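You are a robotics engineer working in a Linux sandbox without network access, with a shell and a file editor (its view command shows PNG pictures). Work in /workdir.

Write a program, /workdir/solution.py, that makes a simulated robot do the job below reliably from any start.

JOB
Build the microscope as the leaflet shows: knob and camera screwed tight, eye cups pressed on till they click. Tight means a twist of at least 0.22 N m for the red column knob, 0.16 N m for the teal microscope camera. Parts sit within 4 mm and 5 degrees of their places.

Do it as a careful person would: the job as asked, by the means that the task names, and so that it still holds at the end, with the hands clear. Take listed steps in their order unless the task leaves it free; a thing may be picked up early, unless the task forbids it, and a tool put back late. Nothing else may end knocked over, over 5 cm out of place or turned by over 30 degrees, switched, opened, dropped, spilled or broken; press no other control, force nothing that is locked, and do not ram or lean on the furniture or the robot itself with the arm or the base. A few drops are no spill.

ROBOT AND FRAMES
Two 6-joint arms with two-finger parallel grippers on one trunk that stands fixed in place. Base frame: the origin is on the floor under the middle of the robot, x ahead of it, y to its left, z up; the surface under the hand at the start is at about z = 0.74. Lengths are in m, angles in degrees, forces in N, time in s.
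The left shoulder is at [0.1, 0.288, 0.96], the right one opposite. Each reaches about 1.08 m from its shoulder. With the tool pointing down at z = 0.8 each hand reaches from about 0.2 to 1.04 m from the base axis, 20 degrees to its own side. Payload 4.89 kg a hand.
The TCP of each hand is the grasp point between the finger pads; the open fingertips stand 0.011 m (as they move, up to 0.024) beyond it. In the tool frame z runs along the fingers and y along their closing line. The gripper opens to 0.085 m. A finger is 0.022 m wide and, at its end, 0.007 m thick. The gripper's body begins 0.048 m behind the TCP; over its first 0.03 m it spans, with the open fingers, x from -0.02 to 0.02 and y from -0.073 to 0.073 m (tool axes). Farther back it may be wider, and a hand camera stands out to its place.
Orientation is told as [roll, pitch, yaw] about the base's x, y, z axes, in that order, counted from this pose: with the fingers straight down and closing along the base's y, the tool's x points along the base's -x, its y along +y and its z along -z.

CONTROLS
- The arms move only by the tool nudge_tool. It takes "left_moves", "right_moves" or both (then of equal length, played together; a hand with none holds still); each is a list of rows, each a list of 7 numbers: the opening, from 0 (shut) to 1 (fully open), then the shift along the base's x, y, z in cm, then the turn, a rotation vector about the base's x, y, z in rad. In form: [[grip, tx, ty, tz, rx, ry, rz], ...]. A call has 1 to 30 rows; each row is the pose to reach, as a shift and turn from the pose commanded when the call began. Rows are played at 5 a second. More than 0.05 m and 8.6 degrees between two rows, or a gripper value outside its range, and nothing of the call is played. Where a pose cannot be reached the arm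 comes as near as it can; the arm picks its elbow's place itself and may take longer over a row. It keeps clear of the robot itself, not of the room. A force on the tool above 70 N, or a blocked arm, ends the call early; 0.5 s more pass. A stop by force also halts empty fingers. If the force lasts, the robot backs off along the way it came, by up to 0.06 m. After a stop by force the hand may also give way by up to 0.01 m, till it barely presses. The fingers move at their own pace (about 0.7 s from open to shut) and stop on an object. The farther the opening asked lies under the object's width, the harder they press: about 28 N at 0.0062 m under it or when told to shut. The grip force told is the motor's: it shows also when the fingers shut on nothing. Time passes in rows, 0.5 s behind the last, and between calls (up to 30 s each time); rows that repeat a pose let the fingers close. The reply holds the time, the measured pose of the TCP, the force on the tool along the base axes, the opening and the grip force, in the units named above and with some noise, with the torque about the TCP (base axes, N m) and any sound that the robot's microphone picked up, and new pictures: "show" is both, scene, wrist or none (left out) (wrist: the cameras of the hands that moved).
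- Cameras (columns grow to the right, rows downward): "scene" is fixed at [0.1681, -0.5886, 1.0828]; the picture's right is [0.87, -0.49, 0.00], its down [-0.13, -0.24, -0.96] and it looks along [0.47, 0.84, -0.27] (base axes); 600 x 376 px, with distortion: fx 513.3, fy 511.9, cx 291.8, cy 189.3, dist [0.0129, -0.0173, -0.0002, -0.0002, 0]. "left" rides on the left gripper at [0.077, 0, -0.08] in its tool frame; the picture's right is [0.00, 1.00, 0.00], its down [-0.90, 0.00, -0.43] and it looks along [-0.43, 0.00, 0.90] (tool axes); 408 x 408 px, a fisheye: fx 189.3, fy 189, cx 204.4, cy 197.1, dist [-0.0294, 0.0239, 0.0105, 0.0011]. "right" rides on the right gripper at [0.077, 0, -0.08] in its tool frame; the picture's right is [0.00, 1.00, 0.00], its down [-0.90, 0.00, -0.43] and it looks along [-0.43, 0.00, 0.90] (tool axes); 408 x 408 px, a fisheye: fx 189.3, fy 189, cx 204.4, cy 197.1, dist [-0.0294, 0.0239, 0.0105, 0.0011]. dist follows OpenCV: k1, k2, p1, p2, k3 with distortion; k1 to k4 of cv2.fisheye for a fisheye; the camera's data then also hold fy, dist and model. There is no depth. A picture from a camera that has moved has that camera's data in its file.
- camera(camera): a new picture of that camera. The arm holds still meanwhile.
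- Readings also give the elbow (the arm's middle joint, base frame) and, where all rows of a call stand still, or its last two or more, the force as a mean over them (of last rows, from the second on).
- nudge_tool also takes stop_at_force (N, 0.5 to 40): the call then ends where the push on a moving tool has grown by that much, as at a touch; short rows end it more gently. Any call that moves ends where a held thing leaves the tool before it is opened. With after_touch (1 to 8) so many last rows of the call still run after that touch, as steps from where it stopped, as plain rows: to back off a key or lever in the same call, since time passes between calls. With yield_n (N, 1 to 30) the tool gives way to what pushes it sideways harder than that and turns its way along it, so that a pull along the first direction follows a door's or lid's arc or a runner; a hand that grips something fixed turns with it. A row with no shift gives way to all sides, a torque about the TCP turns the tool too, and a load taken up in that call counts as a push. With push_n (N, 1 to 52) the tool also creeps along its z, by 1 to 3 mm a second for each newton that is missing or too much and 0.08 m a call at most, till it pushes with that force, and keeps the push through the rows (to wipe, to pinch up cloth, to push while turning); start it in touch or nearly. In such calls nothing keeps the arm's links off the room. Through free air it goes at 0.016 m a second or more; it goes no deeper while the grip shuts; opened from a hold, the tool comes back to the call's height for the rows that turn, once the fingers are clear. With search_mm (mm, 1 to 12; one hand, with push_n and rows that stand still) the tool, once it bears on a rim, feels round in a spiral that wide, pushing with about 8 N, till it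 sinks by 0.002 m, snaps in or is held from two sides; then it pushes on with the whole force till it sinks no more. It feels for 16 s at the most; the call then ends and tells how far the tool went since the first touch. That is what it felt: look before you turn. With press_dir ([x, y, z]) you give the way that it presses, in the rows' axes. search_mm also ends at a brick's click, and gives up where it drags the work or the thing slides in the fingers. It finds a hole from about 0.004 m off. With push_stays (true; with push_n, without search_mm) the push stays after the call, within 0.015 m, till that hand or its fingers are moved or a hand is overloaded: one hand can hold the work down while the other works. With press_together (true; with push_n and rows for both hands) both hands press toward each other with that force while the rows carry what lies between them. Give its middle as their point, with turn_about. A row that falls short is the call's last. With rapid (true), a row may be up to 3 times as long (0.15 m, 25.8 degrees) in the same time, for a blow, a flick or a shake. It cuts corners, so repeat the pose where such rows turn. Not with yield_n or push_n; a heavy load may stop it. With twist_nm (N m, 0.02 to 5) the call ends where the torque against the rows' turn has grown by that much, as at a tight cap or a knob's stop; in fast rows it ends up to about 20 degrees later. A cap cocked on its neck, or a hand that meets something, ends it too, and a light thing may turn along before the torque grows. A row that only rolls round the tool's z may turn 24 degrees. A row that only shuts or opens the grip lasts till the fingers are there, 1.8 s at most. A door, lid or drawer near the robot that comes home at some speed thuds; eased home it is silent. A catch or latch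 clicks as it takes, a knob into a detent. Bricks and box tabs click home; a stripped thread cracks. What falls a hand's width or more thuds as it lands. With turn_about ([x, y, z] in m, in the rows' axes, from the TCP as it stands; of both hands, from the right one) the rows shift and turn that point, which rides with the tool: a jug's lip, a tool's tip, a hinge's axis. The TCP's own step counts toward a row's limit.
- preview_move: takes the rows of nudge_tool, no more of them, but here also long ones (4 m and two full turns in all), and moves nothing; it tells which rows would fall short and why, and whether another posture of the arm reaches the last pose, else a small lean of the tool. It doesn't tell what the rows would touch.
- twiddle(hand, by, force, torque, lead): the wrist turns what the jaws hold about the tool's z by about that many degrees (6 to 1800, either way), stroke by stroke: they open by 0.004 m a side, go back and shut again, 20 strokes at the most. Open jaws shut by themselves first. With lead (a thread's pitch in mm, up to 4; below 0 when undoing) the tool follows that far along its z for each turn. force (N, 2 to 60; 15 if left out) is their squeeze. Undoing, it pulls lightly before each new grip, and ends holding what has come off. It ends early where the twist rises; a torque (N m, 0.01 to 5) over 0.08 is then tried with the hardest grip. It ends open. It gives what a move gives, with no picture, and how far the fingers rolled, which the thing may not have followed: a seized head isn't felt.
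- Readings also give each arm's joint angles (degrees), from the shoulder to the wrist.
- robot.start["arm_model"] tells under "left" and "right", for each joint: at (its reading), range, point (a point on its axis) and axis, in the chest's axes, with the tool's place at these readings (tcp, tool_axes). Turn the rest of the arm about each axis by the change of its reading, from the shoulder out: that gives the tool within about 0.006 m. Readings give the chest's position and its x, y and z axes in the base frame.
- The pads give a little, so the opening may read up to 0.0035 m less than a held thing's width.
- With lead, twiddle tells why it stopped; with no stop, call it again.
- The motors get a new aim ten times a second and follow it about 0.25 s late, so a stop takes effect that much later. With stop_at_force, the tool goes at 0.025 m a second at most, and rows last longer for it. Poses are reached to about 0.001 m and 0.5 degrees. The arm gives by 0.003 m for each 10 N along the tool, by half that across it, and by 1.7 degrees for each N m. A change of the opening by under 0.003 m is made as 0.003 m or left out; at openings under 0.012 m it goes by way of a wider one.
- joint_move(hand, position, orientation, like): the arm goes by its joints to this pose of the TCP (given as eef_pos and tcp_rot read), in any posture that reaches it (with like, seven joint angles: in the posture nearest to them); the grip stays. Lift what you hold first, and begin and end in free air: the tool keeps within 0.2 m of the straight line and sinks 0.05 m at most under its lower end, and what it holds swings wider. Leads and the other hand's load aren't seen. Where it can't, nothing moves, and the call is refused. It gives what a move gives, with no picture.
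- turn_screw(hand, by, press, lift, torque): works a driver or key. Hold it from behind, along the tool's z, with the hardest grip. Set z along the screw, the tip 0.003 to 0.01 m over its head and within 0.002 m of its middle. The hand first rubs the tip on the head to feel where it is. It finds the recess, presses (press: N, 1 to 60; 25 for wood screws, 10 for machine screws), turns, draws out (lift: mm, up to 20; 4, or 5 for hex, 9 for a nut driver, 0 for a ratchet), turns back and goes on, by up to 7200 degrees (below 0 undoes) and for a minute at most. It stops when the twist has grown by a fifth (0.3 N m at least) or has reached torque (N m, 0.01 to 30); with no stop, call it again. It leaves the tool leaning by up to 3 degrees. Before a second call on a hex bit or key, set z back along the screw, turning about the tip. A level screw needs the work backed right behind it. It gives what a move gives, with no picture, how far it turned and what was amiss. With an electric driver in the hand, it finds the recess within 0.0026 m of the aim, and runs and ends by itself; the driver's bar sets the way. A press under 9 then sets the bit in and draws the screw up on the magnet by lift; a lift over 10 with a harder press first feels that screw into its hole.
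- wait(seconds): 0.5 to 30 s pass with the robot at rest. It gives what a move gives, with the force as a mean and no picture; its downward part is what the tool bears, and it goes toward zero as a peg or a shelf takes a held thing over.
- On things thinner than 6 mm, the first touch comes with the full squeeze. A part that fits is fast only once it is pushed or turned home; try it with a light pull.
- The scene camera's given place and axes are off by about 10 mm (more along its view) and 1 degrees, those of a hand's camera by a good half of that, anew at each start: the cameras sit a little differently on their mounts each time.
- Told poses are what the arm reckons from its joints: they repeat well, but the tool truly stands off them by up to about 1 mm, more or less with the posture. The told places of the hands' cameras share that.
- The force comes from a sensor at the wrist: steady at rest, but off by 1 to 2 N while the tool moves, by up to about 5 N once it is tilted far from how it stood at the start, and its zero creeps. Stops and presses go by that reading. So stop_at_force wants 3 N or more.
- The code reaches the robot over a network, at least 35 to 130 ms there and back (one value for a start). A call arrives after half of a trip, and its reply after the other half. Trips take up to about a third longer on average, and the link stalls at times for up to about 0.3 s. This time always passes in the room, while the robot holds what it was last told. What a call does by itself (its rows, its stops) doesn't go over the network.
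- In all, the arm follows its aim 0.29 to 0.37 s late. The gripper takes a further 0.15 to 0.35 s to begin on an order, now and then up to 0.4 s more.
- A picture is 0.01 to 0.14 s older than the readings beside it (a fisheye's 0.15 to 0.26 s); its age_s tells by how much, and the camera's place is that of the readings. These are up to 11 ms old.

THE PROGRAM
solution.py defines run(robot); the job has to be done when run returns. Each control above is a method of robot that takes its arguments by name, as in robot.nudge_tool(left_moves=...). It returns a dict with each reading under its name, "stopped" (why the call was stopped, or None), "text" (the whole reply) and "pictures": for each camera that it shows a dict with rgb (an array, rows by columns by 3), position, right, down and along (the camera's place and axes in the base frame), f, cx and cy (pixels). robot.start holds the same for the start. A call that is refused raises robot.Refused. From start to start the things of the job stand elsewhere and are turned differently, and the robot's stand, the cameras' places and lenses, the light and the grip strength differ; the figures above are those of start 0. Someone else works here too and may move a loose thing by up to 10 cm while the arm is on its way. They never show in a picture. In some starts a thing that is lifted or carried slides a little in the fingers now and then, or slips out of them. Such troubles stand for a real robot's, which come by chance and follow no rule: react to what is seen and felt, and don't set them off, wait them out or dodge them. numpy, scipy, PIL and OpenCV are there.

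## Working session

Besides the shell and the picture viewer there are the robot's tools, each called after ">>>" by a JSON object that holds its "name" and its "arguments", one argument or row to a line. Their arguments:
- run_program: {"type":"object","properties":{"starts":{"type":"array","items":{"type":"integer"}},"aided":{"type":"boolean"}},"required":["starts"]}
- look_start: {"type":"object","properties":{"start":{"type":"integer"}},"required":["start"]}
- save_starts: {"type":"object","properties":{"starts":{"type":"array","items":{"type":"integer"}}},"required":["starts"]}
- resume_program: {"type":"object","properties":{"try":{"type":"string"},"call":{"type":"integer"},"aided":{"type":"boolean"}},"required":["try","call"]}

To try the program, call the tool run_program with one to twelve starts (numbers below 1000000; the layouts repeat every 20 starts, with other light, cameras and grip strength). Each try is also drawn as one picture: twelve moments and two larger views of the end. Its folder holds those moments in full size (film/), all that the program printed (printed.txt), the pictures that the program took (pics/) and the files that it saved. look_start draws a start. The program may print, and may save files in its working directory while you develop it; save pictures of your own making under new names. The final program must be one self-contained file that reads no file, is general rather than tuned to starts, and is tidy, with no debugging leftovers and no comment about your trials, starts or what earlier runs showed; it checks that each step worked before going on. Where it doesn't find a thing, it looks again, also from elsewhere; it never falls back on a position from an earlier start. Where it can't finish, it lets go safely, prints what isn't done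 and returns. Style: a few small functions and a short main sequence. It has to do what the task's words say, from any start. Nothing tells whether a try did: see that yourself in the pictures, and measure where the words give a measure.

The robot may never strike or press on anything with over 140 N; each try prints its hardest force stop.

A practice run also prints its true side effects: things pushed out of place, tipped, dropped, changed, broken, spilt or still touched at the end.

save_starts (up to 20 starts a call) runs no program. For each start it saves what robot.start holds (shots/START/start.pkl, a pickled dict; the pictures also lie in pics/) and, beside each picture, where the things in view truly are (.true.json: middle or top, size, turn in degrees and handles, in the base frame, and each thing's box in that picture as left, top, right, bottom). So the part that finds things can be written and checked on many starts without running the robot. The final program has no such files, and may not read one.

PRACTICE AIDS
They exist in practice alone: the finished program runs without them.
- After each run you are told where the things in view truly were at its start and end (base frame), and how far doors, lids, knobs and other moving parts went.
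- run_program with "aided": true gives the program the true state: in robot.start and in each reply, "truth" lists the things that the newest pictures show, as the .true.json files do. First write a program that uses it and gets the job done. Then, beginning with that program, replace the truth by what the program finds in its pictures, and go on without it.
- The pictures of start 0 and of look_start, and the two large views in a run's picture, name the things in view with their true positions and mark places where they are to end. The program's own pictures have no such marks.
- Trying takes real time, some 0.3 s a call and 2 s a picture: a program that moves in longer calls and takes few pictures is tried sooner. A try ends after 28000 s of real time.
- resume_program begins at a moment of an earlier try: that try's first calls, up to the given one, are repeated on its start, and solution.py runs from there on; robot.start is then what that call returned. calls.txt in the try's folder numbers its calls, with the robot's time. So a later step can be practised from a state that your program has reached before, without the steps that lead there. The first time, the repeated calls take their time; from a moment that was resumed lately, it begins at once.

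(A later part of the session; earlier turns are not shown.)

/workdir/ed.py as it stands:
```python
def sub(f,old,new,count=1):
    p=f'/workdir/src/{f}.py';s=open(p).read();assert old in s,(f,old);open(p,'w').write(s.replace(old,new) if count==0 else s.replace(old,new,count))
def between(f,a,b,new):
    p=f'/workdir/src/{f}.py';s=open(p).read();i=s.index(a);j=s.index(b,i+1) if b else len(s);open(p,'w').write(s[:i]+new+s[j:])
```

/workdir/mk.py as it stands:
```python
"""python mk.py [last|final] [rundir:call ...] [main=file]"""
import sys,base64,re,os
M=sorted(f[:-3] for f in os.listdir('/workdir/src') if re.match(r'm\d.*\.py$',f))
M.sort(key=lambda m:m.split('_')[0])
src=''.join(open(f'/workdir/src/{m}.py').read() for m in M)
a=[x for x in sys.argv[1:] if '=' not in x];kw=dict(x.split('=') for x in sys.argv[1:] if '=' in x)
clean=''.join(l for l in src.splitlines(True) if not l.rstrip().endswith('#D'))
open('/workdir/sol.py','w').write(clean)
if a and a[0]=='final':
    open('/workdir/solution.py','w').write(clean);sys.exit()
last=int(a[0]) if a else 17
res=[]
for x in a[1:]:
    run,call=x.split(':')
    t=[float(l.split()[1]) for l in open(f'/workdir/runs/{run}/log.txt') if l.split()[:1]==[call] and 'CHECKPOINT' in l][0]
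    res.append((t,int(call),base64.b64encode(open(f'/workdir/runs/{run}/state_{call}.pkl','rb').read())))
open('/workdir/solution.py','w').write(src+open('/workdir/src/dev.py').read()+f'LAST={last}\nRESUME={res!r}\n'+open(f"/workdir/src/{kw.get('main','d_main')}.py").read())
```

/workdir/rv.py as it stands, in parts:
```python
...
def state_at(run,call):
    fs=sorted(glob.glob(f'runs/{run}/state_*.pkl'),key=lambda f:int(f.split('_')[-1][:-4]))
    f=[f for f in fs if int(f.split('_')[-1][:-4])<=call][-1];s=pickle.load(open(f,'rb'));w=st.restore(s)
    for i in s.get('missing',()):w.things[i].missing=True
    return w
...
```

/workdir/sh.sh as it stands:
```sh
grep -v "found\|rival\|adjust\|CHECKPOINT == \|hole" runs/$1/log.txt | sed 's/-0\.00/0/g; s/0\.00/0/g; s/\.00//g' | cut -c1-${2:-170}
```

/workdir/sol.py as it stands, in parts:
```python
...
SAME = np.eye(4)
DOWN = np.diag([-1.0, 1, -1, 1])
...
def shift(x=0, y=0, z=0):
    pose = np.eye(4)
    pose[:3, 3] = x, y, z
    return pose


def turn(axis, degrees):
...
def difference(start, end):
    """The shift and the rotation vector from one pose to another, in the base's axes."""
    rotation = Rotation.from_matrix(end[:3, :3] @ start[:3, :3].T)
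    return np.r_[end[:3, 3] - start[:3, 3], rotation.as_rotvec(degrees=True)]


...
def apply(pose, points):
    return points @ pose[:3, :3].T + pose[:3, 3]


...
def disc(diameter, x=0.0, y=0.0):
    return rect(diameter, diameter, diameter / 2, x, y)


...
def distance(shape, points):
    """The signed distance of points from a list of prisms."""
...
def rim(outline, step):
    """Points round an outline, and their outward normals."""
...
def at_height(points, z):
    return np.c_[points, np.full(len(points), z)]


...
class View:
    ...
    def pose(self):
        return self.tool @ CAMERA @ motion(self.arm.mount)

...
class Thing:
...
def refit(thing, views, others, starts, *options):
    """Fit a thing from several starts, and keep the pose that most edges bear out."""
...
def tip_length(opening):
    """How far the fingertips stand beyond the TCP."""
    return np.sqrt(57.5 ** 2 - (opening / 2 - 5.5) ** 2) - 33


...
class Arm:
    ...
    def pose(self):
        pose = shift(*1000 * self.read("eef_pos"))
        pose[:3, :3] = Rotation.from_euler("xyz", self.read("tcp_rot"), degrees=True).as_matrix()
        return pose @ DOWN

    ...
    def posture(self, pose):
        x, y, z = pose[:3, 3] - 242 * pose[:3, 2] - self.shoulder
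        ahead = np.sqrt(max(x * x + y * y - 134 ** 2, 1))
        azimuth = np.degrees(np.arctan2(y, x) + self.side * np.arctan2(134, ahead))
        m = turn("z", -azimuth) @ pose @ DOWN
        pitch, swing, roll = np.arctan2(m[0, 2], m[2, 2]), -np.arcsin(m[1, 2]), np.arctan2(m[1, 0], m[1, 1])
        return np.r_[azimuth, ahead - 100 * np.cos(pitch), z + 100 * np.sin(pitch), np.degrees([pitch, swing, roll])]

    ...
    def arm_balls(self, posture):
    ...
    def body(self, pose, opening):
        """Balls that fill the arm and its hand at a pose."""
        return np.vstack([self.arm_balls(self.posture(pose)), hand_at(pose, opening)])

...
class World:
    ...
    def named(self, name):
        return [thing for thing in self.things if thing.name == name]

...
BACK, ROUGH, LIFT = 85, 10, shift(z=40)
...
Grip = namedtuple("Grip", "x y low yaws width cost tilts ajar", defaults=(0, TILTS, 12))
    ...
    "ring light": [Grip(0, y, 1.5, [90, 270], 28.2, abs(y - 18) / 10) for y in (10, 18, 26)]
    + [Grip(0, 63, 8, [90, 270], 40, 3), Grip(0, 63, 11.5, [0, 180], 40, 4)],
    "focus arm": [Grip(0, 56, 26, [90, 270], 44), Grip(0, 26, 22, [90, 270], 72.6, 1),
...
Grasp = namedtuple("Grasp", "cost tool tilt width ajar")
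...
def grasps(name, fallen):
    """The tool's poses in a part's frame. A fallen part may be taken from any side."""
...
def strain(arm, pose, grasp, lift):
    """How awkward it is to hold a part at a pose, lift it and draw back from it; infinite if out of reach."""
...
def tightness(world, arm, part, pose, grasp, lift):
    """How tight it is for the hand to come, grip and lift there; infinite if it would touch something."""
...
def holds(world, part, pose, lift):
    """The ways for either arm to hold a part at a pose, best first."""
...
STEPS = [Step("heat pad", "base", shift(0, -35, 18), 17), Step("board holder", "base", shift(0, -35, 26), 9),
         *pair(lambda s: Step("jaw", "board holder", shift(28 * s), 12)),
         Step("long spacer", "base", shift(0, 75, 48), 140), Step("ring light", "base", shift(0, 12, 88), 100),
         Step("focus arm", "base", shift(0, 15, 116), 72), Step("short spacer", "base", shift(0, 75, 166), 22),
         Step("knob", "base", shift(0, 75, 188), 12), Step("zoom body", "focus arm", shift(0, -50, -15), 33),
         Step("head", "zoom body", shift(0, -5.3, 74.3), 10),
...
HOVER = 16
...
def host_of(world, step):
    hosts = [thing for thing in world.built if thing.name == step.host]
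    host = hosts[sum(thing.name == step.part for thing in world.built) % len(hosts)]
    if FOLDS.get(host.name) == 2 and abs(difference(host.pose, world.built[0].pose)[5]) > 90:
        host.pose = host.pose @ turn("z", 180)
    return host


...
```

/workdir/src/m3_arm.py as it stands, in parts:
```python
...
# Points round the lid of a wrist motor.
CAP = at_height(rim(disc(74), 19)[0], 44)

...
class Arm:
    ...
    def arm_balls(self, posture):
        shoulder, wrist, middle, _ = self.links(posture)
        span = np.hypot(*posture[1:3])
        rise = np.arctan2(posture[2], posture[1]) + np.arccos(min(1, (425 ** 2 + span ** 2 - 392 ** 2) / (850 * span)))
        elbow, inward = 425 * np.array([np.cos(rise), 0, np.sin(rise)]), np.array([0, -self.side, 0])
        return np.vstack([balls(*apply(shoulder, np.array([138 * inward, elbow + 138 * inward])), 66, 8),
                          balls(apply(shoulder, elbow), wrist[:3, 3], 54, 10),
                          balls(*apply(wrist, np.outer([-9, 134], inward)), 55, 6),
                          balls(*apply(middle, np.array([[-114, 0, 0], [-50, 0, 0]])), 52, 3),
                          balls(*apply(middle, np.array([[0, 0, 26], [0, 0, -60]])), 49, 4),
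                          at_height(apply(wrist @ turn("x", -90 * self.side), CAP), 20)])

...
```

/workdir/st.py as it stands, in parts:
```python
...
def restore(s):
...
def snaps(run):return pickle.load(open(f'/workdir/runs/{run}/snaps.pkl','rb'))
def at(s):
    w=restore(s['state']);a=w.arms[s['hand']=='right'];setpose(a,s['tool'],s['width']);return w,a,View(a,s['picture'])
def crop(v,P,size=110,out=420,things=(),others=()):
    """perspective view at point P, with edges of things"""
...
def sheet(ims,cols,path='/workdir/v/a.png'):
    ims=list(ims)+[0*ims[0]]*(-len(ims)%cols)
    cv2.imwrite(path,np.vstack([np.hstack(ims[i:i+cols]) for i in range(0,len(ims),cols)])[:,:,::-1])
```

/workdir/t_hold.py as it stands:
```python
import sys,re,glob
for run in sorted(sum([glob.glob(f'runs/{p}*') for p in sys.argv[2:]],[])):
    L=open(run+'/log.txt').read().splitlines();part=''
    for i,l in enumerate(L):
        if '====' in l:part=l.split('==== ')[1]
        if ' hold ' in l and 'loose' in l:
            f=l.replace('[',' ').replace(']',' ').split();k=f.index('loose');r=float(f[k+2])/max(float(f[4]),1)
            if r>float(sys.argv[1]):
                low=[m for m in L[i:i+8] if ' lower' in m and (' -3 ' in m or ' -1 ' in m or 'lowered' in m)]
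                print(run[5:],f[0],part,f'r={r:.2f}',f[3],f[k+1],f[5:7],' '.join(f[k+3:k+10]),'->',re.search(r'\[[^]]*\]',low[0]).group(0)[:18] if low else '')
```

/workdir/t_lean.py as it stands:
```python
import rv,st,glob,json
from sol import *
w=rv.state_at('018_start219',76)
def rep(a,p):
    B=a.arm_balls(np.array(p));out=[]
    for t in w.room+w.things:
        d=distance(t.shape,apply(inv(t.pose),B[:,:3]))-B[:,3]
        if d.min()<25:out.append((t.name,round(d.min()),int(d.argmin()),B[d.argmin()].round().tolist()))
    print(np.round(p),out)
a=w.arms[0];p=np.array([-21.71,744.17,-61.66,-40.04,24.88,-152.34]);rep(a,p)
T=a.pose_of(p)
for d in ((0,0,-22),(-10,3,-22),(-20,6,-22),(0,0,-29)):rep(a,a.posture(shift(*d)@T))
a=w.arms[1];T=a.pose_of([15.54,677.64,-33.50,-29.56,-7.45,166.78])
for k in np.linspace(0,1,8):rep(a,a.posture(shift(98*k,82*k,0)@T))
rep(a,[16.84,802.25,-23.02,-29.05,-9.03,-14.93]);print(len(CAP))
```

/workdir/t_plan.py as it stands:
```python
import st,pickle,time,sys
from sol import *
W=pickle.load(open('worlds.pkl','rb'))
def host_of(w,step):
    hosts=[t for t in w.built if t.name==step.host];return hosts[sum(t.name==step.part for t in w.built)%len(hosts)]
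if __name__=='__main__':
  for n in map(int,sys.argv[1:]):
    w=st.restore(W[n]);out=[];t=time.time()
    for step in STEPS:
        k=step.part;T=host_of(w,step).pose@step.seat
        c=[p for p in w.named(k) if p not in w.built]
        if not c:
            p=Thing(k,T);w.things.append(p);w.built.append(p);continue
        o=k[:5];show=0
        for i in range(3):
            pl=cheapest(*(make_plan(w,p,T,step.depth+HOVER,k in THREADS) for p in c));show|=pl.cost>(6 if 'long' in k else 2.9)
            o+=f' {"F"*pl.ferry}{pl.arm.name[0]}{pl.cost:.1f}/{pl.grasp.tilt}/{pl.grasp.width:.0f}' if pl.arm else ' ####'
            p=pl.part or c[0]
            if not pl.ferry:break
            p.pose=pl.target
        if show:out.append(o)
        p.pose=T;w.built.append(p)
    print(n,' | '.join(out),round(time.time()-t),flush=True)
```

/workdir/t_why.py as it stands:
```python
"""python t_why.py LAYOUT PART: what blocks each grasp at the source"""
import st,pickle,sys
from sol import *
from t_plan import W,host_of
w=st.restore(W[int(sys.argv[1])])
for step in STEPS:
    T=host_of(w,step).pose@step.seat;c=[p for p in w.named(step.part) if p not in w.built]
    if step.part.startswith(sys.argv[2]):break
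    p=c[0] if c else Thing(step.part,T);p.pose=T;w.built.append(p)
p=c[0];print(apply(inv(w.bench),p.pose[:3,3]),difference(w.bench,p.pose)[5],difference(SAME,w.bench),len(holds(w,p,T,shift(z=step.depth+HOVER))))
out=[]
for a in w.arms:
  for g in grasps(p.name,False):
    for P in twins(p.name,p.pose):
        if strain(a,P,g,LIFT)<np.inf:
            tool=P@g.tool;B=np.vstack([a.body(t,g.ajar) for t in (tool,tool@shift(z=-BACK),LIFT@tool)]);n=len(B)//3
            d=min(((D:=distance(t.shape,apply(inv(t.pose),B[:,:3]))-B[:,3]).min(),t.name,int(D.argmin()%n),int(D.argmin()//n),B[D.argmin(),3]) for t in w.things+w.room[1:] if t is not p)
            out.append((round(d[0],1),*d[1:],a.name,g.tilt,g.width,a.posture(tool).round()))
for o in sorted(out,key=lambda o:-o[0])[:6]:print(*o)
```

```bash
cd /workdir && export OMP_NUM_THREADS=1 OPENBLAS_NUM_THREADS=1 && bash sh.sh 018_start203 220 | awk '$1>=245 && $1<=320'; python - <<'E'
import st
from sol import *
for s in st.snaps('018_start203'):
    if s['n']==297:
        w=st.restore(s['state']);a=w.arms[s['hand']=='right'];T=s['tool']@shift(z=85);print(a.name,a.posture(T),difference(SAME,T));print(a.arm_balls(a.posture(T))[17:31], apply(inv(w.bench),a.arm_balls(a.posture(T))[17:31,:3]))
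E
```

```text
 247  599.5 stroke [-0.93 -0.67 1.04] -159.83 [2.10 -1.30 2.60 0.09 0.12 0.07] 33.60 
 253  614.0 stroke [-0.56 -0.22 -0.16] -159.62 [0.90 -0.40 2.80 0.15 0.18 0.05] 33.60 
 259  626.6 stroke [0.02 -0.57 -0.86] -19.38 [1.50 0.20 0.60 -0.05 -0.02 -0.16] 33.60 stopped in row 12 (left hand): the torque grew by the amount
 265  642.0 tighten 0.31 0.24 129.68 [-0.20 -0.50 3 -0.03 0.02 0.30] 33.60 
 268  645.5 on seat 1 0.70 [-1.05 0.32 1.72 -0.38 -0.68 0]
 268  645.5 released 0.61 [0.02 0.47 -0.01 -0.02 0.02 0]
 268  645.5 CHECKPOINT ==== zoom body
 268  645.5 plan 0.33 left zoom body [0 0 69.92 0 0 0] 56  0 0.62
 270  651.6 before grasp 0.73 [0.24 0.24 0 0 0 0.09]
 273  659.2 gripped None 56 [30.50] [-0.30 -2.70 1 -0.05 0.15 0.03] [0.27 -0.45 0.32 -0.10 -0.02 -0.12]
 275  662.7 STOPPED heard: thud | stopped in row 6 (left hand): the held thing left the tool; the commanded pose is now the measured one 42
 275  662.7 HEARD heard: thud | stopped in row 6 (left hand): the held thing left the tool; the commanded pose is now the measured one [15.88 315.01 251.31 -0.44 0.38 -18.58]
 275  662.7 TROUBLE the zoom body slipped out of the hand
 275  662.7 CHECKPOINT ==== zoom body
 284  682.3 again zoom body [0.44 0.18 0.16 0.14 0.11 0.10 0.08 0.07] [456.97 460.61 767.45] 89.43 [-40.75 53.95 27.45 -82.93 -39.58 39.91]
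 284  682.3 plan 18.74 left zoom body [0 9.18 52.46 -58.11 58.11 75.73] 69.50 FERRY 89.43 0
 286  694.5 before grasp 0.85 [0.51 0.03 0 0 0 -0.21]
 289  702.0 gripped None 72.10 [30.70] [0.60 0 1.30 0.04 0.11 0] [0.01 0.14 0.66 0.22 0.04 -0.20]
 292  709.9 hold 0.69 255.60 [-0.15 0.37] loose 0.83 306.55 [-0.22 0.35 -0.26 0.21 -0.74 0.05] 72.10 
 294  714.7 lowered [0 0.24 -0.23 -0.04 0.14 0.17] [0 0.90 -4.30 -0.07 0.02 0]
 297  717.5 set down 0.78 False [-0.67 -0.62 0 0 0 0.46]
 297  717.5 CHECKPOINT ==== zoom body
 297  717.5 plan 0.53 left zoom body [0 0 69.92 0 0 0] 56  0 0.62
 299  724.6 before grasp 0.75 [0.71 0.80 0 0 0 -0.63]
 302  732.2 gripped None 56 [30.80] [0.20 0.20 0.50 -0.02 0 0.04] [0.14 0.28 -0.28 0 0 0.33]
 305  737.1 hold 0.61 223.07 [-0.11 0.19] loose 0.61 226.55 [-0.29 0.15 0.29 0.13 0.57 0.03] 56 
 305  737.1 stack 0.75 [0.42 -0.11 0 0 0 -0.09]
 305  737.1 host 0.77 [0.44 -0.07 0 0 0 -0.10]
 308  742.8 lower 29 at [0.82 -0.53 28.48 -0.11 -0.13 0.10] [0.70 0.10 -3.40 -0.03 0.09 0.01] 
 309  746.1 lower -3 at [0.67 0.18 0.97 -0.21 -0.13 0.10] [0.80 -0.20 -2.10 -0.01 0.12 0.03] stopped in row 12 (left hand):
 312  749.6 on seat 1 0.80 [-0.09 0.09 0.81 -0.22 0.12 0.01]
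 312  749.6 released 0.82 [0.40 0.09 0 0 0.12 -0.03]
 312  749.6 CHECKPOINT ==== head
 312  749.6 plan 5.25 left head [5.25 20.27 58.04 26.10 -6.99 148.02] 30  0 0.41
 314  759.0 before grasp 0.66 [-0.81 0.55 0 0 0 0.50]
 317  766.9 gripped None 30.10 [30.40] [0.80 -0.20 2.60 0.09 0.17 0.05] [0.34 -0.13 -0.36 0.10 0.17 -0.15]
 320  773.5 hold 0.61 292.69 [0.06 0.42] loose 0.61 294.99 [0.03 0.41 0.11 -0.05 0.21 -0.02] 30.10 
 320  773.5 stack 0.69 [-0.40 -0.24 0 0 0 -0.16]
 320  773.5 host 0.42 [-0.31 -0.30 0 0 0 -0.20]
left [   7.92  279.72 -211.03  -71.01   35.83 -168.47] [ 551.99  496.16  779.67 -115.42  -48.3   -88.17]
[[337.05 458.53 748.97  54.  ]
 [335.81 467.45 748.97  55.  ]
 [339.75 439.12 748.97  55.  ]
 [343.69 410.79 748.97  55.  ]
 [347.63 382.47 748.97  55.  ]
 [351.57 354.14 748.97  55.  ]
 [355.51 325.81 748.97  55.  ]
 [351.   325.18 735.73  52.  ]
 [361.31 326.62 765.99  52.  ]
 [371.63 328.05 796.25  52.  ]
 [370.1  312.47 850.39  49.  ]
 [389.56 332.12 842.82  49.  ]
 [409.01 351.77 835.26  49.  ]
 [428.47 371.42 827.69  49.  ]] [[ -58.95 -281.47    8.97]
 [ -60.19 -272.55    8.97]
 [ -56.25 -300.88    8.97]
 [ -52.31 -329.21    8.97]
 [ -48.37 -357.53    8.97]
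 [ -44.43 -385.86    8.97]
 [ -40.49 -414.19    8.97]
 [ -45.   -414.82   -4.27]
 [ -34.69 -413.38   25.99]
 [ -24.37 -411.95   56.25]
 [ -25.9  -427.53  110.39]
 [  -6.44 -407.88  102.82]
 [  13.01 -388.23   95.26]
 [  32.47 -368.58   87.69]]
```

```bash
cd /workdir && export OMP_NUM_THREADS=1 OPENBLAS_NUM_THREADS=1 && python - <<'E'
from ed import *
sub('m3_arm','CAP = at_height(rim(disc(74), 19)[0], 44)','CAP = at_height(rim(disc(72), 19)[0], 39)')
sub('m3_arm','np.outer([-9, 134], inward)), 55, 6)','np.outer([-5, 134], inward)), 54, 6)')
E
python mk.py 17; python t_lean.py | tail -5;  python t_why.py 0 ring;  (python t_gap.py 0 2 8 > /tmp/g0.txt &  python t_gap.py 16 19 > /tmp/g1.txt; wait); cat /tmp/g0.txt /tmp/g1.txt; grep "plan" runs/018_start200/log.txt | head -8
```

```text
[ 18. 767. -33. -29.  -9. 165.] [('power supply', -6, 39, [810.0, -216.0, 892.0, 20.0])]
[ 19. 785. -33. -29.  -9. 164.] [('power supply', -5, 38, [808.0, -211.0, 892.0, 20.0])]
[ 19. 803. -33. -29.  -9. 164.] [('power supply', -1, 38, [823.0, -199.0, 893.0, 20.0])]
[ 17. 802. -23. -29.  -9. -15.] [('power supply', 4, 39, [848.0, -222.0, 902.0, 20.0])]
12
[ 268.21 -132.32    0.  ] -84.10876573738155 [448. 692. 740.   0.   0.   0.] 43
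4.9 short spacer 45 0 3.5 left 40 40 [  9. 624.  -3.  -3.  40. -94.]
4.1 short spacer 46 0 3.5 left 30 40 [ 12. 620.  20.  -3.  30. -97.]
4.1 short spacer 84 0 3.5 left -30 40 [ 12. 620.  20.  -3.  30.  83.]
3.1 short spacer 46 0 3.5 left 20 40 [  15.  618.   38.   -3.   20. -100.]
3.1 short spacer 84 0 3.5 left -20 40 [ 15. 618.  38.  -3.  20.  80.]
3.0 short spacer 46 0 3.5 left 10 40 [  19.  618.   50.   -2.   10. -103.]
0 ring light plan_drag | short spacer plan 2.4 (7, 'walls', 31) 46
2 ring light plan 2.3 (9, 'walls', 42) 29
8 ring light plan 5.5 (6, 'walls', 42) | knob plan F4.4 (9, 'focus arm', 33) 20
16 heat pad plan 7.6 (7, 'base', 19) | ring light plan 2.2 (8, 'walls', 31) 19
19 heat pad drag F10.6 (5, 'base', 18) | heat pad plan_drag | heat pad plan_drag 29
  33   90.5 plan 3.52 left heat pad [22.62 0.00 24.18 0.00 10.00 0.00] 50  0.00 0.00
  48  135.9 plan 0.42 left board holder [0.00 0.00 23.09 0.00 0.00 0.00] 50  0.00 0.00
  62  164.7 plan 1.99 left jaw [2.89 0.00 38.71 0.00 10.00 0.00] 40  0.00 0.25
  76  194.6 plan 4.93 left jaw [10.70 0.00 38.92 0.00 40.00 0.00] 40  0.00 0.25
  90  225.4 plan 5.37 left long spacer [-11.01 0.00 44.79 0.00 -40.00 0.00] 36  0.00 0.00
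 112  288.7 plan 8.82 left ring light [8.32 63.00 36.61 0.00 30.00 0.00] 40  0.00 0.00
 128  328.8 plan 0.01 left focus arm [0.00 56.00 48.08 0.00 0.00 90.00] 44  0.00 0.00
 143  363.6 plan 0.98 left short spacer [0.00 0.00 28.12 0.00 0.00 0.00] 36  0.00 0.00
```

```bash
cd /workdir && export OMP_NUM_THREADS=1 OPENBLAS_NUM_THREADS=1 && cat > t.py <<'E'
import st,pickle,sys
from sol import *
from t_plan import W,host_of
w=st.restore(W[0])
for step in STEPS:
    T=host_of(w,step).pose@step.seat;c=[p for p in w.named(step.part) if p not in w.built]
    if step.part.startswith('ring'):break
    p=c[0] if c else Thing(step.part,T);p.pose=T;w.built.append(p)
p=c[0]
print(len(holds(w,p,p.pose,LIFT)),len(holds(w,p,T,shift(z=116))))
a=w.arms[0]
for g in grasps(p.name,False):
    if strain(a,p.pose,g,LIFT)<np.inf:
        tool=p.pose@g.tool
        B=np.vstack([a.body(tool@shift(z=-z),g.ajar) for z in (0,15,35,60,BACK)]+[a.body(shift(*k*LIFT[:3,3])@tool,g.width) for k in np.linspace(0,1,4)]);n=len(B)//9
        d=sorted((round((D:=distance(t.shape,apply(inv(t.pose),B[:,:3]))-B[:,3]).min(),1),t.name,int(D.argmin()%n),int(D.argmin()//n)) for t in w.things+w.room[1:] if t is not p)
        if d[0][0]>-4:print(g.tilt,g.width,difference(DOWN,g.tool),d[:2],tightness(w,a,p,p.pose,g,LIFT))
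E
python t.py
```

```text
0 43
40 28.2 [ -0.    -1.48  26.84  31.3   31.3  -85.99] [(np.float64(-1.9), 'walls', 32, 0), (np.float64(22.2), 'short spacer', 46, 5)] inf
-40 28.2 [ -0.    -1.48  26.84  31.3  -31.3   85.99] [(np.float64(-1.9), 'walls', 32, 0), (np.float64(22.2), 'short spacer', 84, 5)] inf
50 28.2 [ -0.    -3.68  25.26  39.04  39.04 -83.72] [(np.float64(-1.2), 'walls', 32, 0), (np.float64(22.8), 'short spacer', 46, 5)] inf
-50 28.2 [ -0.    -3.68  25.26  39.04 -39.04  83.72] [(np.float64(-1.2), 'walls', 32, 0), (np.float64(22.8), 'short spacer', 84, 5)] inf
40 28.2 [ -0.     6.52  26.84  31.3   31.3  -85.99] [(np.float64(-3.5), 'walls', 32, 0), (np.float64(14.6), 'short spacer', 46, 5)] inf
-40 28.2 [ -0.     6.52  26.84  31.3  -31.3   85.99] [(np.float64(-3.5), 'walls', 32, 0), (np.float64(14.6), 'short spacer', 84, 5)] inf
50 28.2 [ -0.     4.32  25.26  39.04  39.04 -83.72] [(np.float64(-2.9), 'walls', 32, 0), (np.float64(15.2), 'short spacer', 46, 5)] inf
-50 28.2 [ -0.     4.32  25.26  39.04 -39.04  83.72] [(np.float64(-2.9), 'walls', 32, 0), (np.float64(15.2), 'short spacer', 84, 5)] inf
10 40 [ 2.89 63.   35.71  0.   10.    0.  ] [(np.float64(-3.0), 'short spacer', 46, 5), (np.float64(7.1), 'walls', 31, 0)] inf
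-10 40 [  2.89  63.    35.71  15.69  -0.   179.32] [(np.float64(-3.0), 'short spacer', 84, 5), (np.float64(7.1), 'walls', 31, 0)] inf
20 40 [ 5.69 63.   36.54  0.   20.    0.  ] [(np.float64(-3.0), 'short spacer', 46, 5), (np.float64(43.7), 'walls', 31, 0)] inf
-20 40 [  5.69  63.    36.54  31.26  -0.   177.27] [(np.float64(-3.0), 'short spacer', 84, 5), (np.float64(29.6), 'focus arm', 128, 0)] inf
30 40 [ 8.32 63.   36.61  0.   30.    0.  ] [(np.float64(-1.5), 'short spacer', 45, 5), (np.float64(37.2), 'focus arm', 82, 0)] inf
-30 40 [  8.32  63.    36.61  46.59  -0.   173.87] [(np.float64(-1.5), 'short spacer', 85, 5), (np.float64(9.0), 'focus arm', 128, 0)] inf
40 40 [10.7  63.   35.92  0.   40.    0.  ] [(np.float64(-1.3), 'short spacer', 45, 5), (np.float64(18.0), 'focus arm', 82, 0)] inf
50 40 [12.75 63.   34.48  0.   50.    0.  ] [(np.float64(-1.7), 'focus arm', 82, 0), (np.float64(-0.6), 'short spacer', 45, 5)] inf
```

```bash
cd /workdir && export OMP_NUM_THREADS=1 OPENBLAS_NUM_THREADS=1 && python - <<'E'
from ed import *
sub('m5_plan','+ [Grip(0, 63, 8, [90, 270], 40, 3), Grip(0, 63, 11.5, [0, 180], 40, 4)],','+ [Grip(0, 63, 8, [90, 270], 40, 3)] + [Grip(x, 63, 11.5, [0, 180], 40, 4 + abs(x) / 7) for x in (0, -7, 7)],')
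E
python mk.py 17; cat > t_drag.py <<'E'
import st,pickle,sys,rv,time
from sol import *
w=rv.state_at('018_start219',32);step=STEPS[0];T=w.built[0].pose@step.seat;p=w.named('heat pad')[0]
print(difference(SAME,p.pose))
for i in range(4):
    t=time.time()
    for planner in make_plan,plan_clearing,plan_drag:
        pl=planner(w,p,T,step.depth+HOVER,False)
        if pl.arm:break
    print(planner.__name__,pl.cost,pl.arm and pl.arm.name,pl.ferry,pl.part.name,difference(DOWN,pl.grasp.tool),difference(pl.source,pl.target),time.time()-t)
    if not pl.ferry:break
    pl.part.pose=pl.target
E
python t_gap.py 0 & python t_drag.py; wait
```

```text
[1034.9   -11.94  740.      0.      0.    105.55]
plan_drag 5.022409162651089 left True heat pad [ 28.67  21.49  32.92 -29.15  38.36  70.36] [ -65.   -112.58    0.      0.      0.      0.  ] 6.157081127166748
plan_drag 1.9441929595771255 right True heat pad [  3.86  14.29  34.49 -11.63  28.47  43.41] [-70.   0.   0.   0.   0.   0.] 6.606068849563599
make_plan 5.874660140586156 right True heat pad [ 0.    0.   22.59  0.    0.    0.  ] [-271.86   93.74    0.      0.      0.     74.28] 2.6641929149627686
make_plan 0.4157617512672381 left False heat pad [ 0.    0.   22.59  0.    0.    0.  ] [103.84 277.65  18.     0.     0.    86.46] 0.8894784450531006
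0 ring light plan_drag | short spacer plan 2.4 (7, 'walls', 31) 47
```

```bash
cd /workdir && export OMP_NUM_THREADS=1 OPENBLAS_NUM_THREADS=1 && cat >> t.py <<'E'
s=w.named('short spacer')[0];print(difference(SAME,inv(p.pose)@s.pose),len(holds(w,s,s.pose,LIFT)))
import rv
w=rv.state_at('018_start200',112);p=w.named('ring light')[0];s=w.named('short spacer')[0];print(difference(SAME,inv(p.pose)@s.pose),[(round(h.cost,1),h.grasp.tilt,h.grasp.width) for h in holds(w,p,p.pose,LIFT)])
E
python t.py | grep -v "^-\| 28.2 " | sed 's/np.float64//g'
```

```text
0 73
10 40 [ 2.89 63.   35.71  0.   10.    0.  ] [((-3.0), 'short spacer', 46, 5), ((7.1), 'walls', 31, 0)] inf
20 40 [ 5.69 63.   36.54  0.   20.    0.  ] [((-3.0), 'short spacer', 46, 5), ((43.7), 'walls', 31, 0)] inf
30 40 [ 8.32 63.   36.61  0.   30.    0.  ] [((-1.5), 'short spacer', 45, 5), ((37.2), 'focus arm', 82, 0)] inf
40 40 [10.7  63.   35.92  0.   40.    0.  ] [((-1.3), 'short spacer', 45, 5), ((18.0), 'focus arm', 82, 0)] inf
50 40 [12.75 63.   34.48  0.   50.    0.  ] [((-1.7), 'focus arm', 82, 0), ((-0.6), 'short spacer', 45, 5)] inf
10 40 [-4.11 63.   35.71  0.   10.    0.  ] [((-2.9), 'short spacer', 45, 5), ((1.3), 'walls', 31, 0)] inf
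20 40 [-1.31 63.   36.54  0.   20.    0.  ] [((-2.8), 'short spacer', 45, 5), ((37.8), 'walls', 31, 0)] inf
30 40 [ 1.32 63.   36.61  0.   30.    0.  ] [((-2.7), 'short spacer', 45, 5), ((40.4), 'focus arm', 82, 0)] inf
40 40 [ 3.7  63.   35.92  0.   40.    0.  ] [((-2.5), 'short spacer', 44, 5), ((20.6), 'focus arm', 82, 0)] inf
50 40 [ 5.75 63.   34.48  0.   50.    0.  ] [((-2.7), 'short spacer', 44, 5), ((0.7), 'focus arm', 82, 0)] inf
10 40 [ 9.89 63.   35.71  0.   10.    0.  ] [((-0.8), 'short spacer', 46, 5), ((13.0), 'walls', 31, 0)] inf
20 40 [12.69 63.   36.54  0.   20.    0.  ] [((-0.9), 'short spacer', 46, 5), ((49.7), 'walls', 31, 0)] inf
30 40 [15.32 63.   36.61  0.   30.    0.  ] [((-0.3), 'short spacer', 85, 5), ((34.9), 'focus arm', 82, 0)] inf
40 40 [17.7  63.   35.92  0.   40.    0.  ] [((-0.4), 'short spacer', 84, 5), ((16.8), 'focus arm', 82, 0)] inf
50 40 [19.75 63.   34.48  0.   50.    0.  ] [((-1.8), 'focus arm', 82, 0), ((-0.6), 'short spacer', 84, 5)] inf
[  0.56  64.23   0.     0.     0.   161.72] 0
[ 433.36 -164.53    0.      0.      0.    121.93] [((6.3), -10, 40), ((6.3), -20, 40), ((6.4), 20, 40), ((6.5), 10, 40), ((6.7), -10, 40), ((6.9), 10, 40), ((7.3), -20, 40), ((7.3), -20, 40), ((7.4), -30, 40), ((7.4), 30, 40), ((7.4), 20, 40), ((7.4), 20, 40), ((8.4), -30, 40), ((8.4), -30, 40), ((8.4), 40, 40), ((8.4), 30, 40), ((8.4), 30, 40), ((9.4), 40, 40), ((9.4), 40, 40)]
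```

```bash
cd /workdir && export OMP_NUM_THREADS=1 OPENBLAS_NUM_THREADS=1 && python - <<'E'
from ed import *
sub('m5_plan','+ [Grip(0, 63, 8, [90, 270], 40, 3)] + [Grip(x, 63, 11.5, [0, 180], 40, 4 + abs(x) / 7) for x in (0, -7, 7)],','+ [Grip(0, 63, 8, [90, 270], 40, 3), Grip(0, 63, 11.5, [0, 180], 40, 4)],')
E
python mk.py 17; python t_hold.py 1.2 016 017 018 | sed 's/-0\.00/0/g; s/0\.00/0/g'
```

```text
016_start102 111 jaw r=1.21 0.71 0.87 ['0.34', '-0.27'] -1.10 -0.09 0.22 0.48 0.15 -0.22 16.00 -> [0.43 -0.18 -0.19 
016_start102 141 ring light r=3.57 0.23 0.83 ['0.48', '0.68'] -0.22 0.75 3.72 0.13 2.93 0.17 28.00 -> [0.46 -0.12 0.85 0
016_start102 217 knob r=1.48 0.51 0.82 ['-0.64', '-0.28'] 1.17 0.11 -2.08 0.07 -0.46 0 34.00 -> [-0.19 0.47 13.88 
016_start104 171 knob r=1.28 0.67 0.90 ['-0.10', '0.42'] 0.15 0.43 -1.55 -0.21 2.82 0.01 33.70 -> [-0.36 0.11 7.80 0
016_start105 125 ring light r=1.95 0.42 0.82 ['0.09', '0.07'] 0.32 0.25 -1.22 -0.12 -0.07 0.11 28.00 -> [-0.06 0.38 1.21 0
016_start105 279 head r=1.31 0.41 0.54 ['0.04', '0.26'] 0.25 0.15 -0.81 0.41 -0.20 0.16 56.00 -> [0.69 -0.08 1.08 -
016_start114 59 heat pad r=1.75 0.55 0.98 ['1.12', '-0.68'] 0.43 0.11 2.88 -0.12 -0.17 -0.16 49.90 -> [0.23 -0.12 0.72 -
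016_start114 329 eyepiece r=1.35 0.50 0.66 ['1.78', '0.18'] -0.37 0.23 2.75 -0.06 1.05 0 29.50 -> [0.86 -0.24 1.22 0
016_start115 58 board holder r=2.27 0.37 0.86 ['1.33', '-0.71'] 0.30 0.12 3.89 0.14 -0.06 0.09 50.10 -> [-0.08 -0.05 0.11 
016_start115 180 short spacer r=1.32 0.60 0.77 ['0.74', '-0.01'] -0.07 -0.11 0.93 -0.03 -0.68 0.11 36.00 -> [0.74 0.12 -0.43 0
016_start116 58 board holder r=2.68 0.32 0.88 ['0.51', '-0.85'] 0.07 0.31 4.49 0.04 -0.26 -0.19 50.10 -> [0.22 -0.19 -0.19 
016_start116 141 focus arm r=3.03 0.25 0.81 ['0.82', '0.15'] 1.47 0.54 0.62 0.19 -4.30 -0.05 43.90 -> [-0.23 0.04 0.19 -
016_start116 259 head r=1.60 0.40 0.62 ['0.55', '0.67'] 0.46 0.66 0.10 0.18 -2.13 -0.51 30 -> [0.16 -0.16 0.89 -
016_start116 288 eyepiece r=1.36 0.37 0.50 ['0.48', '-0.10'] -1.15 0.24 1.03 0.07 2.88 -0.58 29.30 -> [0.06 0.31 0.84 0.
016_start117 55 board holder r=1.54 0.58 0.89 ['0.04', '0.25'] -0.66 1.10 1.39 0.15 2.91 -0.03 39.20 -> [0.05 -0.13 0.43 0
016_start117 93 jaw r=1.22 0.60 0.74 ['-0.17', '-0.40'] 2.56 -0.42 -3.35 0.23 -2.03 -0.08 40 -> [0.31 -0.17 0 0
016_start117 107 long spacer r=1.35 0.70 0.94 ['-0.30', '0.82'] -2.91 1.10 2.32 0.22 6.95 -0.36 36.00 -> [-0.05 -0.14 126.8
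016_start117 294 head r=1.60 0.47 0.73 ['0.06', '-0.25'] 0.03 1.69 0.49 0.15 -0.73 0.21 56.00 -> [0.22 0.33 -0.48 -
016_start117 410 eye cup r=1.52 0.57 0.81 ['-0.39', '0.32'] -2.66 -0.27 3.58 -0.12 -1.26 0.04 32.00 -> [-0.01 -0.02 -0.66
017_start104 124 drop knob r=1.51 0.58 0.85 ['0.22', '-0.24'] 1.24 -0.02 -3.06 -0.19 2.60 0.24 33.20 -> [0.07 -0.21 -0.08 
017_start104 176 drop zoom body r=1.29 0.53 0.69 ['-0.02', '0.54'] -0.34 0.82 0.60 0.96 1.69 0.23 55.90 -> [0.65 0.46 0.36 0.
017_start115 86 drop camera r=1.78 0.54 0.58 ['-0.97', '-0.46'] 1.26 0.10 -1.93 0.26 -9.83 -0.39 38.10 -> [0 0.08 1.87 0.
017_start115 108 drop camera r=1.62 0.58 0.75 ['-0.24', '-0.23'] 1.77 0.07 -3.45 0.08 -2.94 0.06 38.10 -> [0.15 -0.01 2.83 -
017_start115 138 drop adapter r=1.51 0.55 0.70 ['-0.13', '0.27'] -0.92 1.18 1.27 -0.42 -1.87 0.05 29.10 -> [-0.15 0.12 -2.25 
017_start116 77 drop eye cup r=1.28 0.63 0.81 ['-0.06', '-0.03'] -2.14 0.34 2.64 -0.11 1.71 0.07 32.00 -> [0 -0.06 -7.72 
017_start116 90 drop eye cup r=1.22 0.49 0.60 ['-0.06', '-0.01'] -1.81 0.65 2.43 -0.25 0.15 0.03 31.60 -> [0.39 -0.51 -3.90 
017_start116 147 drop jaw r=1.52 0.69 0.70 ['-0.26', '0.13'] 0.69 0.47 0.96 -0.33 -5.32 0.21 40 -> [0.32 -0.01 1.53 -
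017_start116 416 drop eyepiece r=2.45 0.25 0.62 ['-0.45', '1.06'] 1.70 0.80 2.05 -0.39 1.58 0.64 29.30 -> [0.31 0.64 1.78 -0
017_start116 464 drop camera r=1.24 0.72 0.89 ['0.66', '0.52'] 0.89 0.39 0.69 -0.08 -1.00 0.46 38.00 -> [0.68 -0.03 0.73 -
018_start200 98 long spacer r=1.44 0.64 0.89 ['-0.92', '0.23'] -1.03 -0.38 -2.64 0 5.50 -0.10 36.00 -> [-0.31 -0.43 142.9
018_start200 301 eye cup r=1.32 0.56 0.74 ['-1.00', '0.23'] -3.19 0.28 3.49 -0.13 -1.54 0 32.00 -> [0 -0.38 -0.26
018_start200 360 eye cup r=1.41 0.53 0.74 ['-0.86', '-0.03'] -3.04 -0.23 3.98 -0.03 -2.14 0 32.00 -> [-0.22 -0.59 -0.15
018_start200 419 eye cup r=1.25 0.52 0.65 ['-0.28', '-0.32'] -3.21 0.06 4.10 -0.12 -2.01 0 32.00 -> [0.36 -0.25 -0.38 
018_start201 43 heat pad r=1.25 0.75 0.94 ['0.82', '0.77'] 1.07 0.93 -0.98 -0.07 -0.13 0.05 50.20 -> [0.44 -0.21 -0.09 
018_start201 57 board holder r=1.32 0.70 0.92 ['-0.71', '0.31'] 0.29 0.36 -1.12 -0.12 0.07 0.02 50.20 -> [-0.16 0.37 1.12 0
018_start201 94 jaw r=1.30 0.68 0.76 ['-0.76', '0.53'] 0.24 0.38 -1.63 0.07 0.74 0.47 16.00 -> [-0.10 0.28 0.06 -
018_start201 124 ring light r=1.28 0.58 0.74 ['-0.69', '-0.01'] -0.07 0.28 -0.95 0.20 0.23 0.05 28.10 -> [-0.14 0.53 -0.41 
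018_start201 169 knob r=1.32 0.51 0.69 ['-0.23', '0.48'] 0.58 0.59 -1.91 -0.20 2.72 0.01 33.40 -> [0.57 -0.37 14.27 
018_start201 259 head r=1.23 0.49 0.61 ['0.06', '0.70'] 0.42 1.01 -0.67 -0.04 0.05 -0.26 55.90 -> [0.29 0.12 0.39 -0
018_start201 287 eyepiece r=1.21 0.48 0.58 ['-0.43', '0.95'] -0.17 1.08 -1.38 0.33 2.81 -0.13 30 -> [0.63 0.55 1.40 0.
018_start201 351 camera r=1.28 0.61 0.76 ['0.37', '0.70'] 1.45 0.57 -0.27 -0.21 -1.52 0.08 38.00 -> [-0.61 0.07 4.15 0
018_start202 71 jaw r=1.20 0.64 0.77 ['0.35', '0.64'] -0.54 0.66 -1.25 0.03 0.69 -0.23 16.10 -> [0.16 -0.15 -0.31 
018_start202 306 eyepiece r=1.24 0.50 0.62 ['-0.51', '-0.07'] -0.94 0.01 0.38 -0.57 1.48 0.01 29.90 -> [0.40 -0.47 0.15 -
018_start203 57 board holder r=1.20 0.76 0.91 ['-0.55', '0.34'] -0.07 0.33 -0.48 -0.29 0.09 0.07 50 -> [0.48 -0.23 0 -
018_start203 185 knob r=1.99 0.07 0.12 ['-0.66', '-0.03'] -0.11 0.11 6.56 -0.02 -1.53 -0.03 33.60 -> [0.06 0.05 -5.45 -
018_start206 183 focus arm r=1.89 0.45 0.87 ['-0.29', '0.78'] 0.46 0.57 -0.11 0.06 -2.12 -0.14 44.00 -> [-0.59 0.71 0.41 0
018_start206 391 camera r=1.21 0.67 0.83 ['-0.59', '0.47'] 0.17 0.43 -0.03 -0.17 -1.50 -0.20 38.10 -> [-0.52 -0.01 4.46 
018_start216 86 jaw r=1.56 0.42 0.65 ['-0.18', '0.66'] -0.72 0.19 2.85 -0.06 -1.93 -0.05 40 -> [0.01 0.22 -0.82 0
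018_start216 116 ring light r=1.30 0.54 0.70 ['0', '-0.02'] 0.19 0.29 -0.69 0.21 0.19 -0.02 28.10 -> [0.45 0.59 0.12 0.
018_start216 263 head r=2.40 0.25 0.57 ['-0.59', '0.38'] 1.89 0.67 -0.80 -0.02 -4.84 -0.68 30 -> [-0.21 0.46 1.12 0
018_start217 58 board holder r=1.54 0.54 0.82 ['0.42', '1.02'] -0.10 1.44 0.82 0.10 2.91 0.02 39.20 -> [0.24 0.40 0.51 0.
018_start217 126 long spacer r=2.10 0.39 0.82 ['0.01', '0.16'] 1.28 -0.05 3.41 -0.05 1.81 0.43 36.00 -> [0.64 -0.26 0.37 -
018_start217 346 eye cup r=1.37 0.48 0.66 ['-0.18', '-0.02'] -1.48 0.17 2.48 -0.23 -1.81 0.02 33.60 -> [0.14 -0.22 0.40 -
018_start219 210 heat pad r=1.85 0.46 0.86 ['-0.07', '-0.36'] 0.14 0.37 -1.80 -0.31 0 0 50 -> [-0.14 0.70 1.50 0
018_start219 239 jaw r=1.23 0.62 0.73 ['-0.68', '-0.04'] -0.15 0.09 -2.18 0.27 1.46 -0.08 16.00 -> [0.09 -0.36 -0.17 
018_start219 416 head r=1.25 0.46 0.56 ['0.01', '0.33'] 0.26 0.52 -0.63 -0.06 0.07 -0.27 56.10 -> [0.37 0.08 -0.35 -
018_start219 475 eyepiece r=2.60 0.14 0.35 ['0.59', '-0.69'] 2.28 -0.50 2.05 0.36 1.69 -0.09 30.40 -> [-0.68 0.92 22.86 
018_start219 550 camera r=1.51 0.44 0.64 ['1.19', '0.70'] -2.14 0.08 5.13 0.04 3.25 -0.07 38.00 -> [-0.11 -0.40 4.79 
```

```bash
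cd /workdir && export OMP_NUM_THREADS=1 OPENBLAS_NUM_THREADS=1 && cat > t_h2.py <<'E'
import st,glob,sys,re
from sol import *
def test(s):
    w,arm,view=st.at(s);g=Grasp(*s['state']['grasps'][s['hand']=='right'][0]);part=arm.load
    hold=inv(g.tool);gripped=arm.pose@hold
    about=arm.pose@shift(z=tip_length(g.width)-6)@DOWN@turn('y',-g.tilt)
    slid=Thing(part.name,gripped)
    starts=[about@shift(z=-z)@turn('y',t)@inv(about)@gripped for z,t in ((0,0),(5,0),(0,6),(0,-6))]
    loose=refit(slid,[view],[],starts,(0,1,5,0,6,1),(5,3,2,1.5),about)
    firm=refit(part,[view],[],[gripped],(2,1,0,0,0,0),(3,2,1.5),arm.pose)
    return w,arm,view,g,part,slid,firm,loose,difference(SAME,inv(arm.pose)@part.pose@inv(hold))[:2],difference(SAME,inv(about)@slid.pose@inv(gripped)@about)
if __name__=='__main__':
  for run in sorted(sum([glob.glob(f'runs/{p}*') for p in sys.argv[1:]],[])):
    for s in st.snaps(run[5:]):
        if s['tag'] not in('hover','carry') or 'grasps' not in s['state']:continue
        w,arm,view,g,part,slid,firm,loose,df,dl=test(s);r=loose.count/max(1,firm.count)
        if r>1.15 or firm.share<.4:print(run[5:],s['n'],part.name,g.tilt,f'r={r:.2f} {firm.share:.2f} {loose.share:.2f}',df,dl,flush=True)
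E
(python t_h2.py 016 > /tmp/g0.txt & python t_h2.py 018 > /tmp/g1.txt; wait); cat /tmp/g0.txt /tmp/g1.txt | tr -s ' '
```

```text
016_start102 141 ring light -10 r=3.31 0.24 0.81 [-0.6 0.39] [-0.27 0.43 -3.7 -0. 3.05 -0.04]
016_start104 58 board holder 0 r=1.16 0.72 0.82 [-0.25 0.47] [ 0. 0.5 0.89 0.02 -0.14 0.4 ]
016_start104 142 focus arm 0 r=1.50 0.50 0.74 [0.59 0.38] [-0.08 0.28 -0.08 0. 0.9 -0.23]
016_start105 125 ring light -10 r=1.77 0.39 0.69 [0.35 0.62] [-0. 0.51 0.67 -0. -0.77 -0.15]
016_start105 139 ring light -10 r=1.33 0.57 0.75 [-0.29 0.47] [ 0. 0.27 0.71 -0.02 0.12 -0.4 ]
016_start109 266 zoom body 0 r=1.28 0.52 0.67 [0.37 0.46] [ 0. 0.41 -1.08 -0. 0.84 -0.04]
016_start114 59 heat pad 0 r=1.86 0.50 0.95 [ 0.98 -0.51] [-0. 0.37 -3.47 -0. -0.26 -0.11]
016_start114 329 eyepiece 0 r=1.94 0.34 0.67 [0.02 0.3 ] [-0. 0.29 -2.38 0. 0.81 -0. ]
016_start114 352 eyepiece 20 r=1.09 0.38 0.43 [-0.22 0.27] [ 0. -0.19 1.05 0. 0.35 0. ]
016_start114 438 camera 0 r=1.20 0.61 0.74 [-0.22 0.22] [ 0. 0.22 -0.23 0. -1.93 0.01]
016_start115 44 heat pad 0 r=1.47 0.64 0.93 [0.22 0.13] [-0.01 0.26 0.93 0. 0.15 -0.17]
016_start115 58 board holder 0 r=2.61 0.32 0.84 [ 0.93 -0.64] [ 0.03 0.24 -4.01 -0. -0.33 -0.09]
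016_start115 115 long spacer -40 r=1.19 0.67 0.79 [0.37 0.45] [-0. 0.28 1.13 0.01 5.31 -0.17]
016_start115 180 short spacer 0 r=1.27 0.58 0.72 [0.59 0.24] [ 0. 0.18 -0.54 -0.01 -0.61 -0.24]
016_start116 58 board holder 0 r=2.47 0.34 0.86 [ 0.62 -0.64] [ 0. 0.48 -5.14 -0. -0.28 -0.24]
016_start116 141 focus arm 0 r=3.50 0.22 0.80 [ 0.13 -0.09] [ 0.35 0.39 -0.14 -0. -3.98 0.02]
016_start116 259 head -30 r=1.38 0.45 0.61 [0.51 0.35] [-0. 0.38 0.08 0. -1.7 0.38]
016_start116 288 eyepiece -75 r=1.46 0.36 0.51 [-0.36 0.06] [ 0. 0.47 -0.53 0. 4.69 -0.01]
016_start117 55 board holder -30 r=1.38 0.64 0.86 [0.11 0.2 ] [-0. 0.41 -1.04 -0. 3.04 0.03]
016_start117 294 head -10 r=1.21 0.61 0.70 [0.17 0.44] [ 0.09 0.44 -0.55 0. -1. -0.11]
018_start200 98 long spacer -40 r=1.18 0.63 0.73 [-0.88 0.18] [-0. -0.17 1.43 0. 5.62 -0.03]
018_start201 57 board holder 0 r=1.22 0.75 0.91 [-0.28 0.24] [ 0. 0.39 0.76 -0.02 -0.31 -0.3 ]
018_start201 94 jaw -10 r=1.29 0.61 0.70 [0.07 0.58] [-0. 0.48 0.58 -0.03 -2.44 -0.59]
018_start201 124 ring light -10 r=1.18 0.55 0.65 [-0.36 0.08] [ 0. 0.21 0.48 0. -0.04 -0.09]
018_start201 259 head 0 r=1.24 0.44 0.53 [-0.33 0.41] [-0. 0.47 1.08 -0. -0.3 0.05]
018_start203 124 ring light -20 r=1.19 0.62 0.72 [-0.45 0.25] [ 0. 0.33 0.84 0. -0.02 -0.21]
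018_start203 185 knob 135 r=3.96 0.06 0.23 [-0.64 -0.07] [ 0.42 -0.05 -5.02 0. -4.79 0. ]
018_start206 95 jaw -20 r=1.97 0.38 0.76 [0.27 0.24] [-0. 0.35 1.74 0.01 -1.8 -0.13]
018_start206 183 focus arm 0 r=2.33 0.36 0.86 [-0.16 -0.15] [ 0.16 0.48 -0.26 0. -1.85 -0.03]
018_start206 340 eye cup 0 r=1.18 0.54 0.61 [0.71 0.28] [ 0. 0.41 -0.96 0. -0.81 0.01]
018_start206 391 camera 0 r=1.16 0.70 0.83 [-0.39 0.44] [ 0. 0.45 0.24 0.01 -1.25 0.16]
018_start216 86 jaw 30 r=1.48 0.43 0.62 [0.55 0.29] [-0. -0.24 -7.14 -0. -0.35 -0.02]
018_start216 263 head -30 r=2.24 0.24 0.52 [-0.51 0.4 ] [-0. 0.69 0.65 0. -4.78 1.14]
018_start217 58 board holder -30 r=1.48 0.55 0.80 [0.68 0.22] [-0.25 0.46 -1.32 0. 2.83 -0.19]
018_start217 126 long spacer -40 r=1.72 0.40 0.70 [0.27 0.28] [-0.1 0.2 -3.65 -0. 1.16 -0.2 ]
018_start219 239 jaw 0 r=1.16 0.65 0.73 [-0.45 0.26] [ 0. 0.34 1.49 0. 1.76 -0.01]
018_start219 267 long spacer -40 r=1.29 0.62 0.80 [-0.11 0.23] [ 0. 0.14 0.02 0. 2.26 -0.03]
018_start219 299 focus arm 0 r=1.35 0.61 0.82 [-0. -0.11] [ 0. 0.5 1.54 -0. -0.37 0.33]
018_start219 314 short spacer 0 r=1.19 0.57 0.67 [0.33 0.26] [-0. 0.26 -0.31 0.01 -0.4 0.1 ]
018_start219 475 eyepiece -20 r=3.46 0.09 0.31 [-0.48 -0.05] [-0.17 -1.45 -5.63 -0. 1.94 0.01]
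018_start219 550 camera 0 r=1.47 0.44 0.61 [1.22 0.89] [ 0.02 0.41 -4.76 -0. -0.28 0.23]
```

```bash
cd /workdir && export OMP_NUM_THREADS=1 OPENBLAS_NUM_THREADS=1 && cat > t.py <<'E'
import st
from sol import *
from t_h2 import test
ims=[]
for run,n in (('018_start200',98),('016_start115',115),('018_start216',86)):
    s=[s for s in st.snaps(run) if s['n']==n][0]
    w,arm,view,g,part,slid,*_=test(s);P=apply(part.pose,part.points.mean(0))
    ims+=[st.crop(view,P,80,420),st.crop(view,P,80,420,[part]),st.crop(view,P,80,420,[slid])]
st.sheet(ims,3)
E
python t.py
```

```text
(no output)
```

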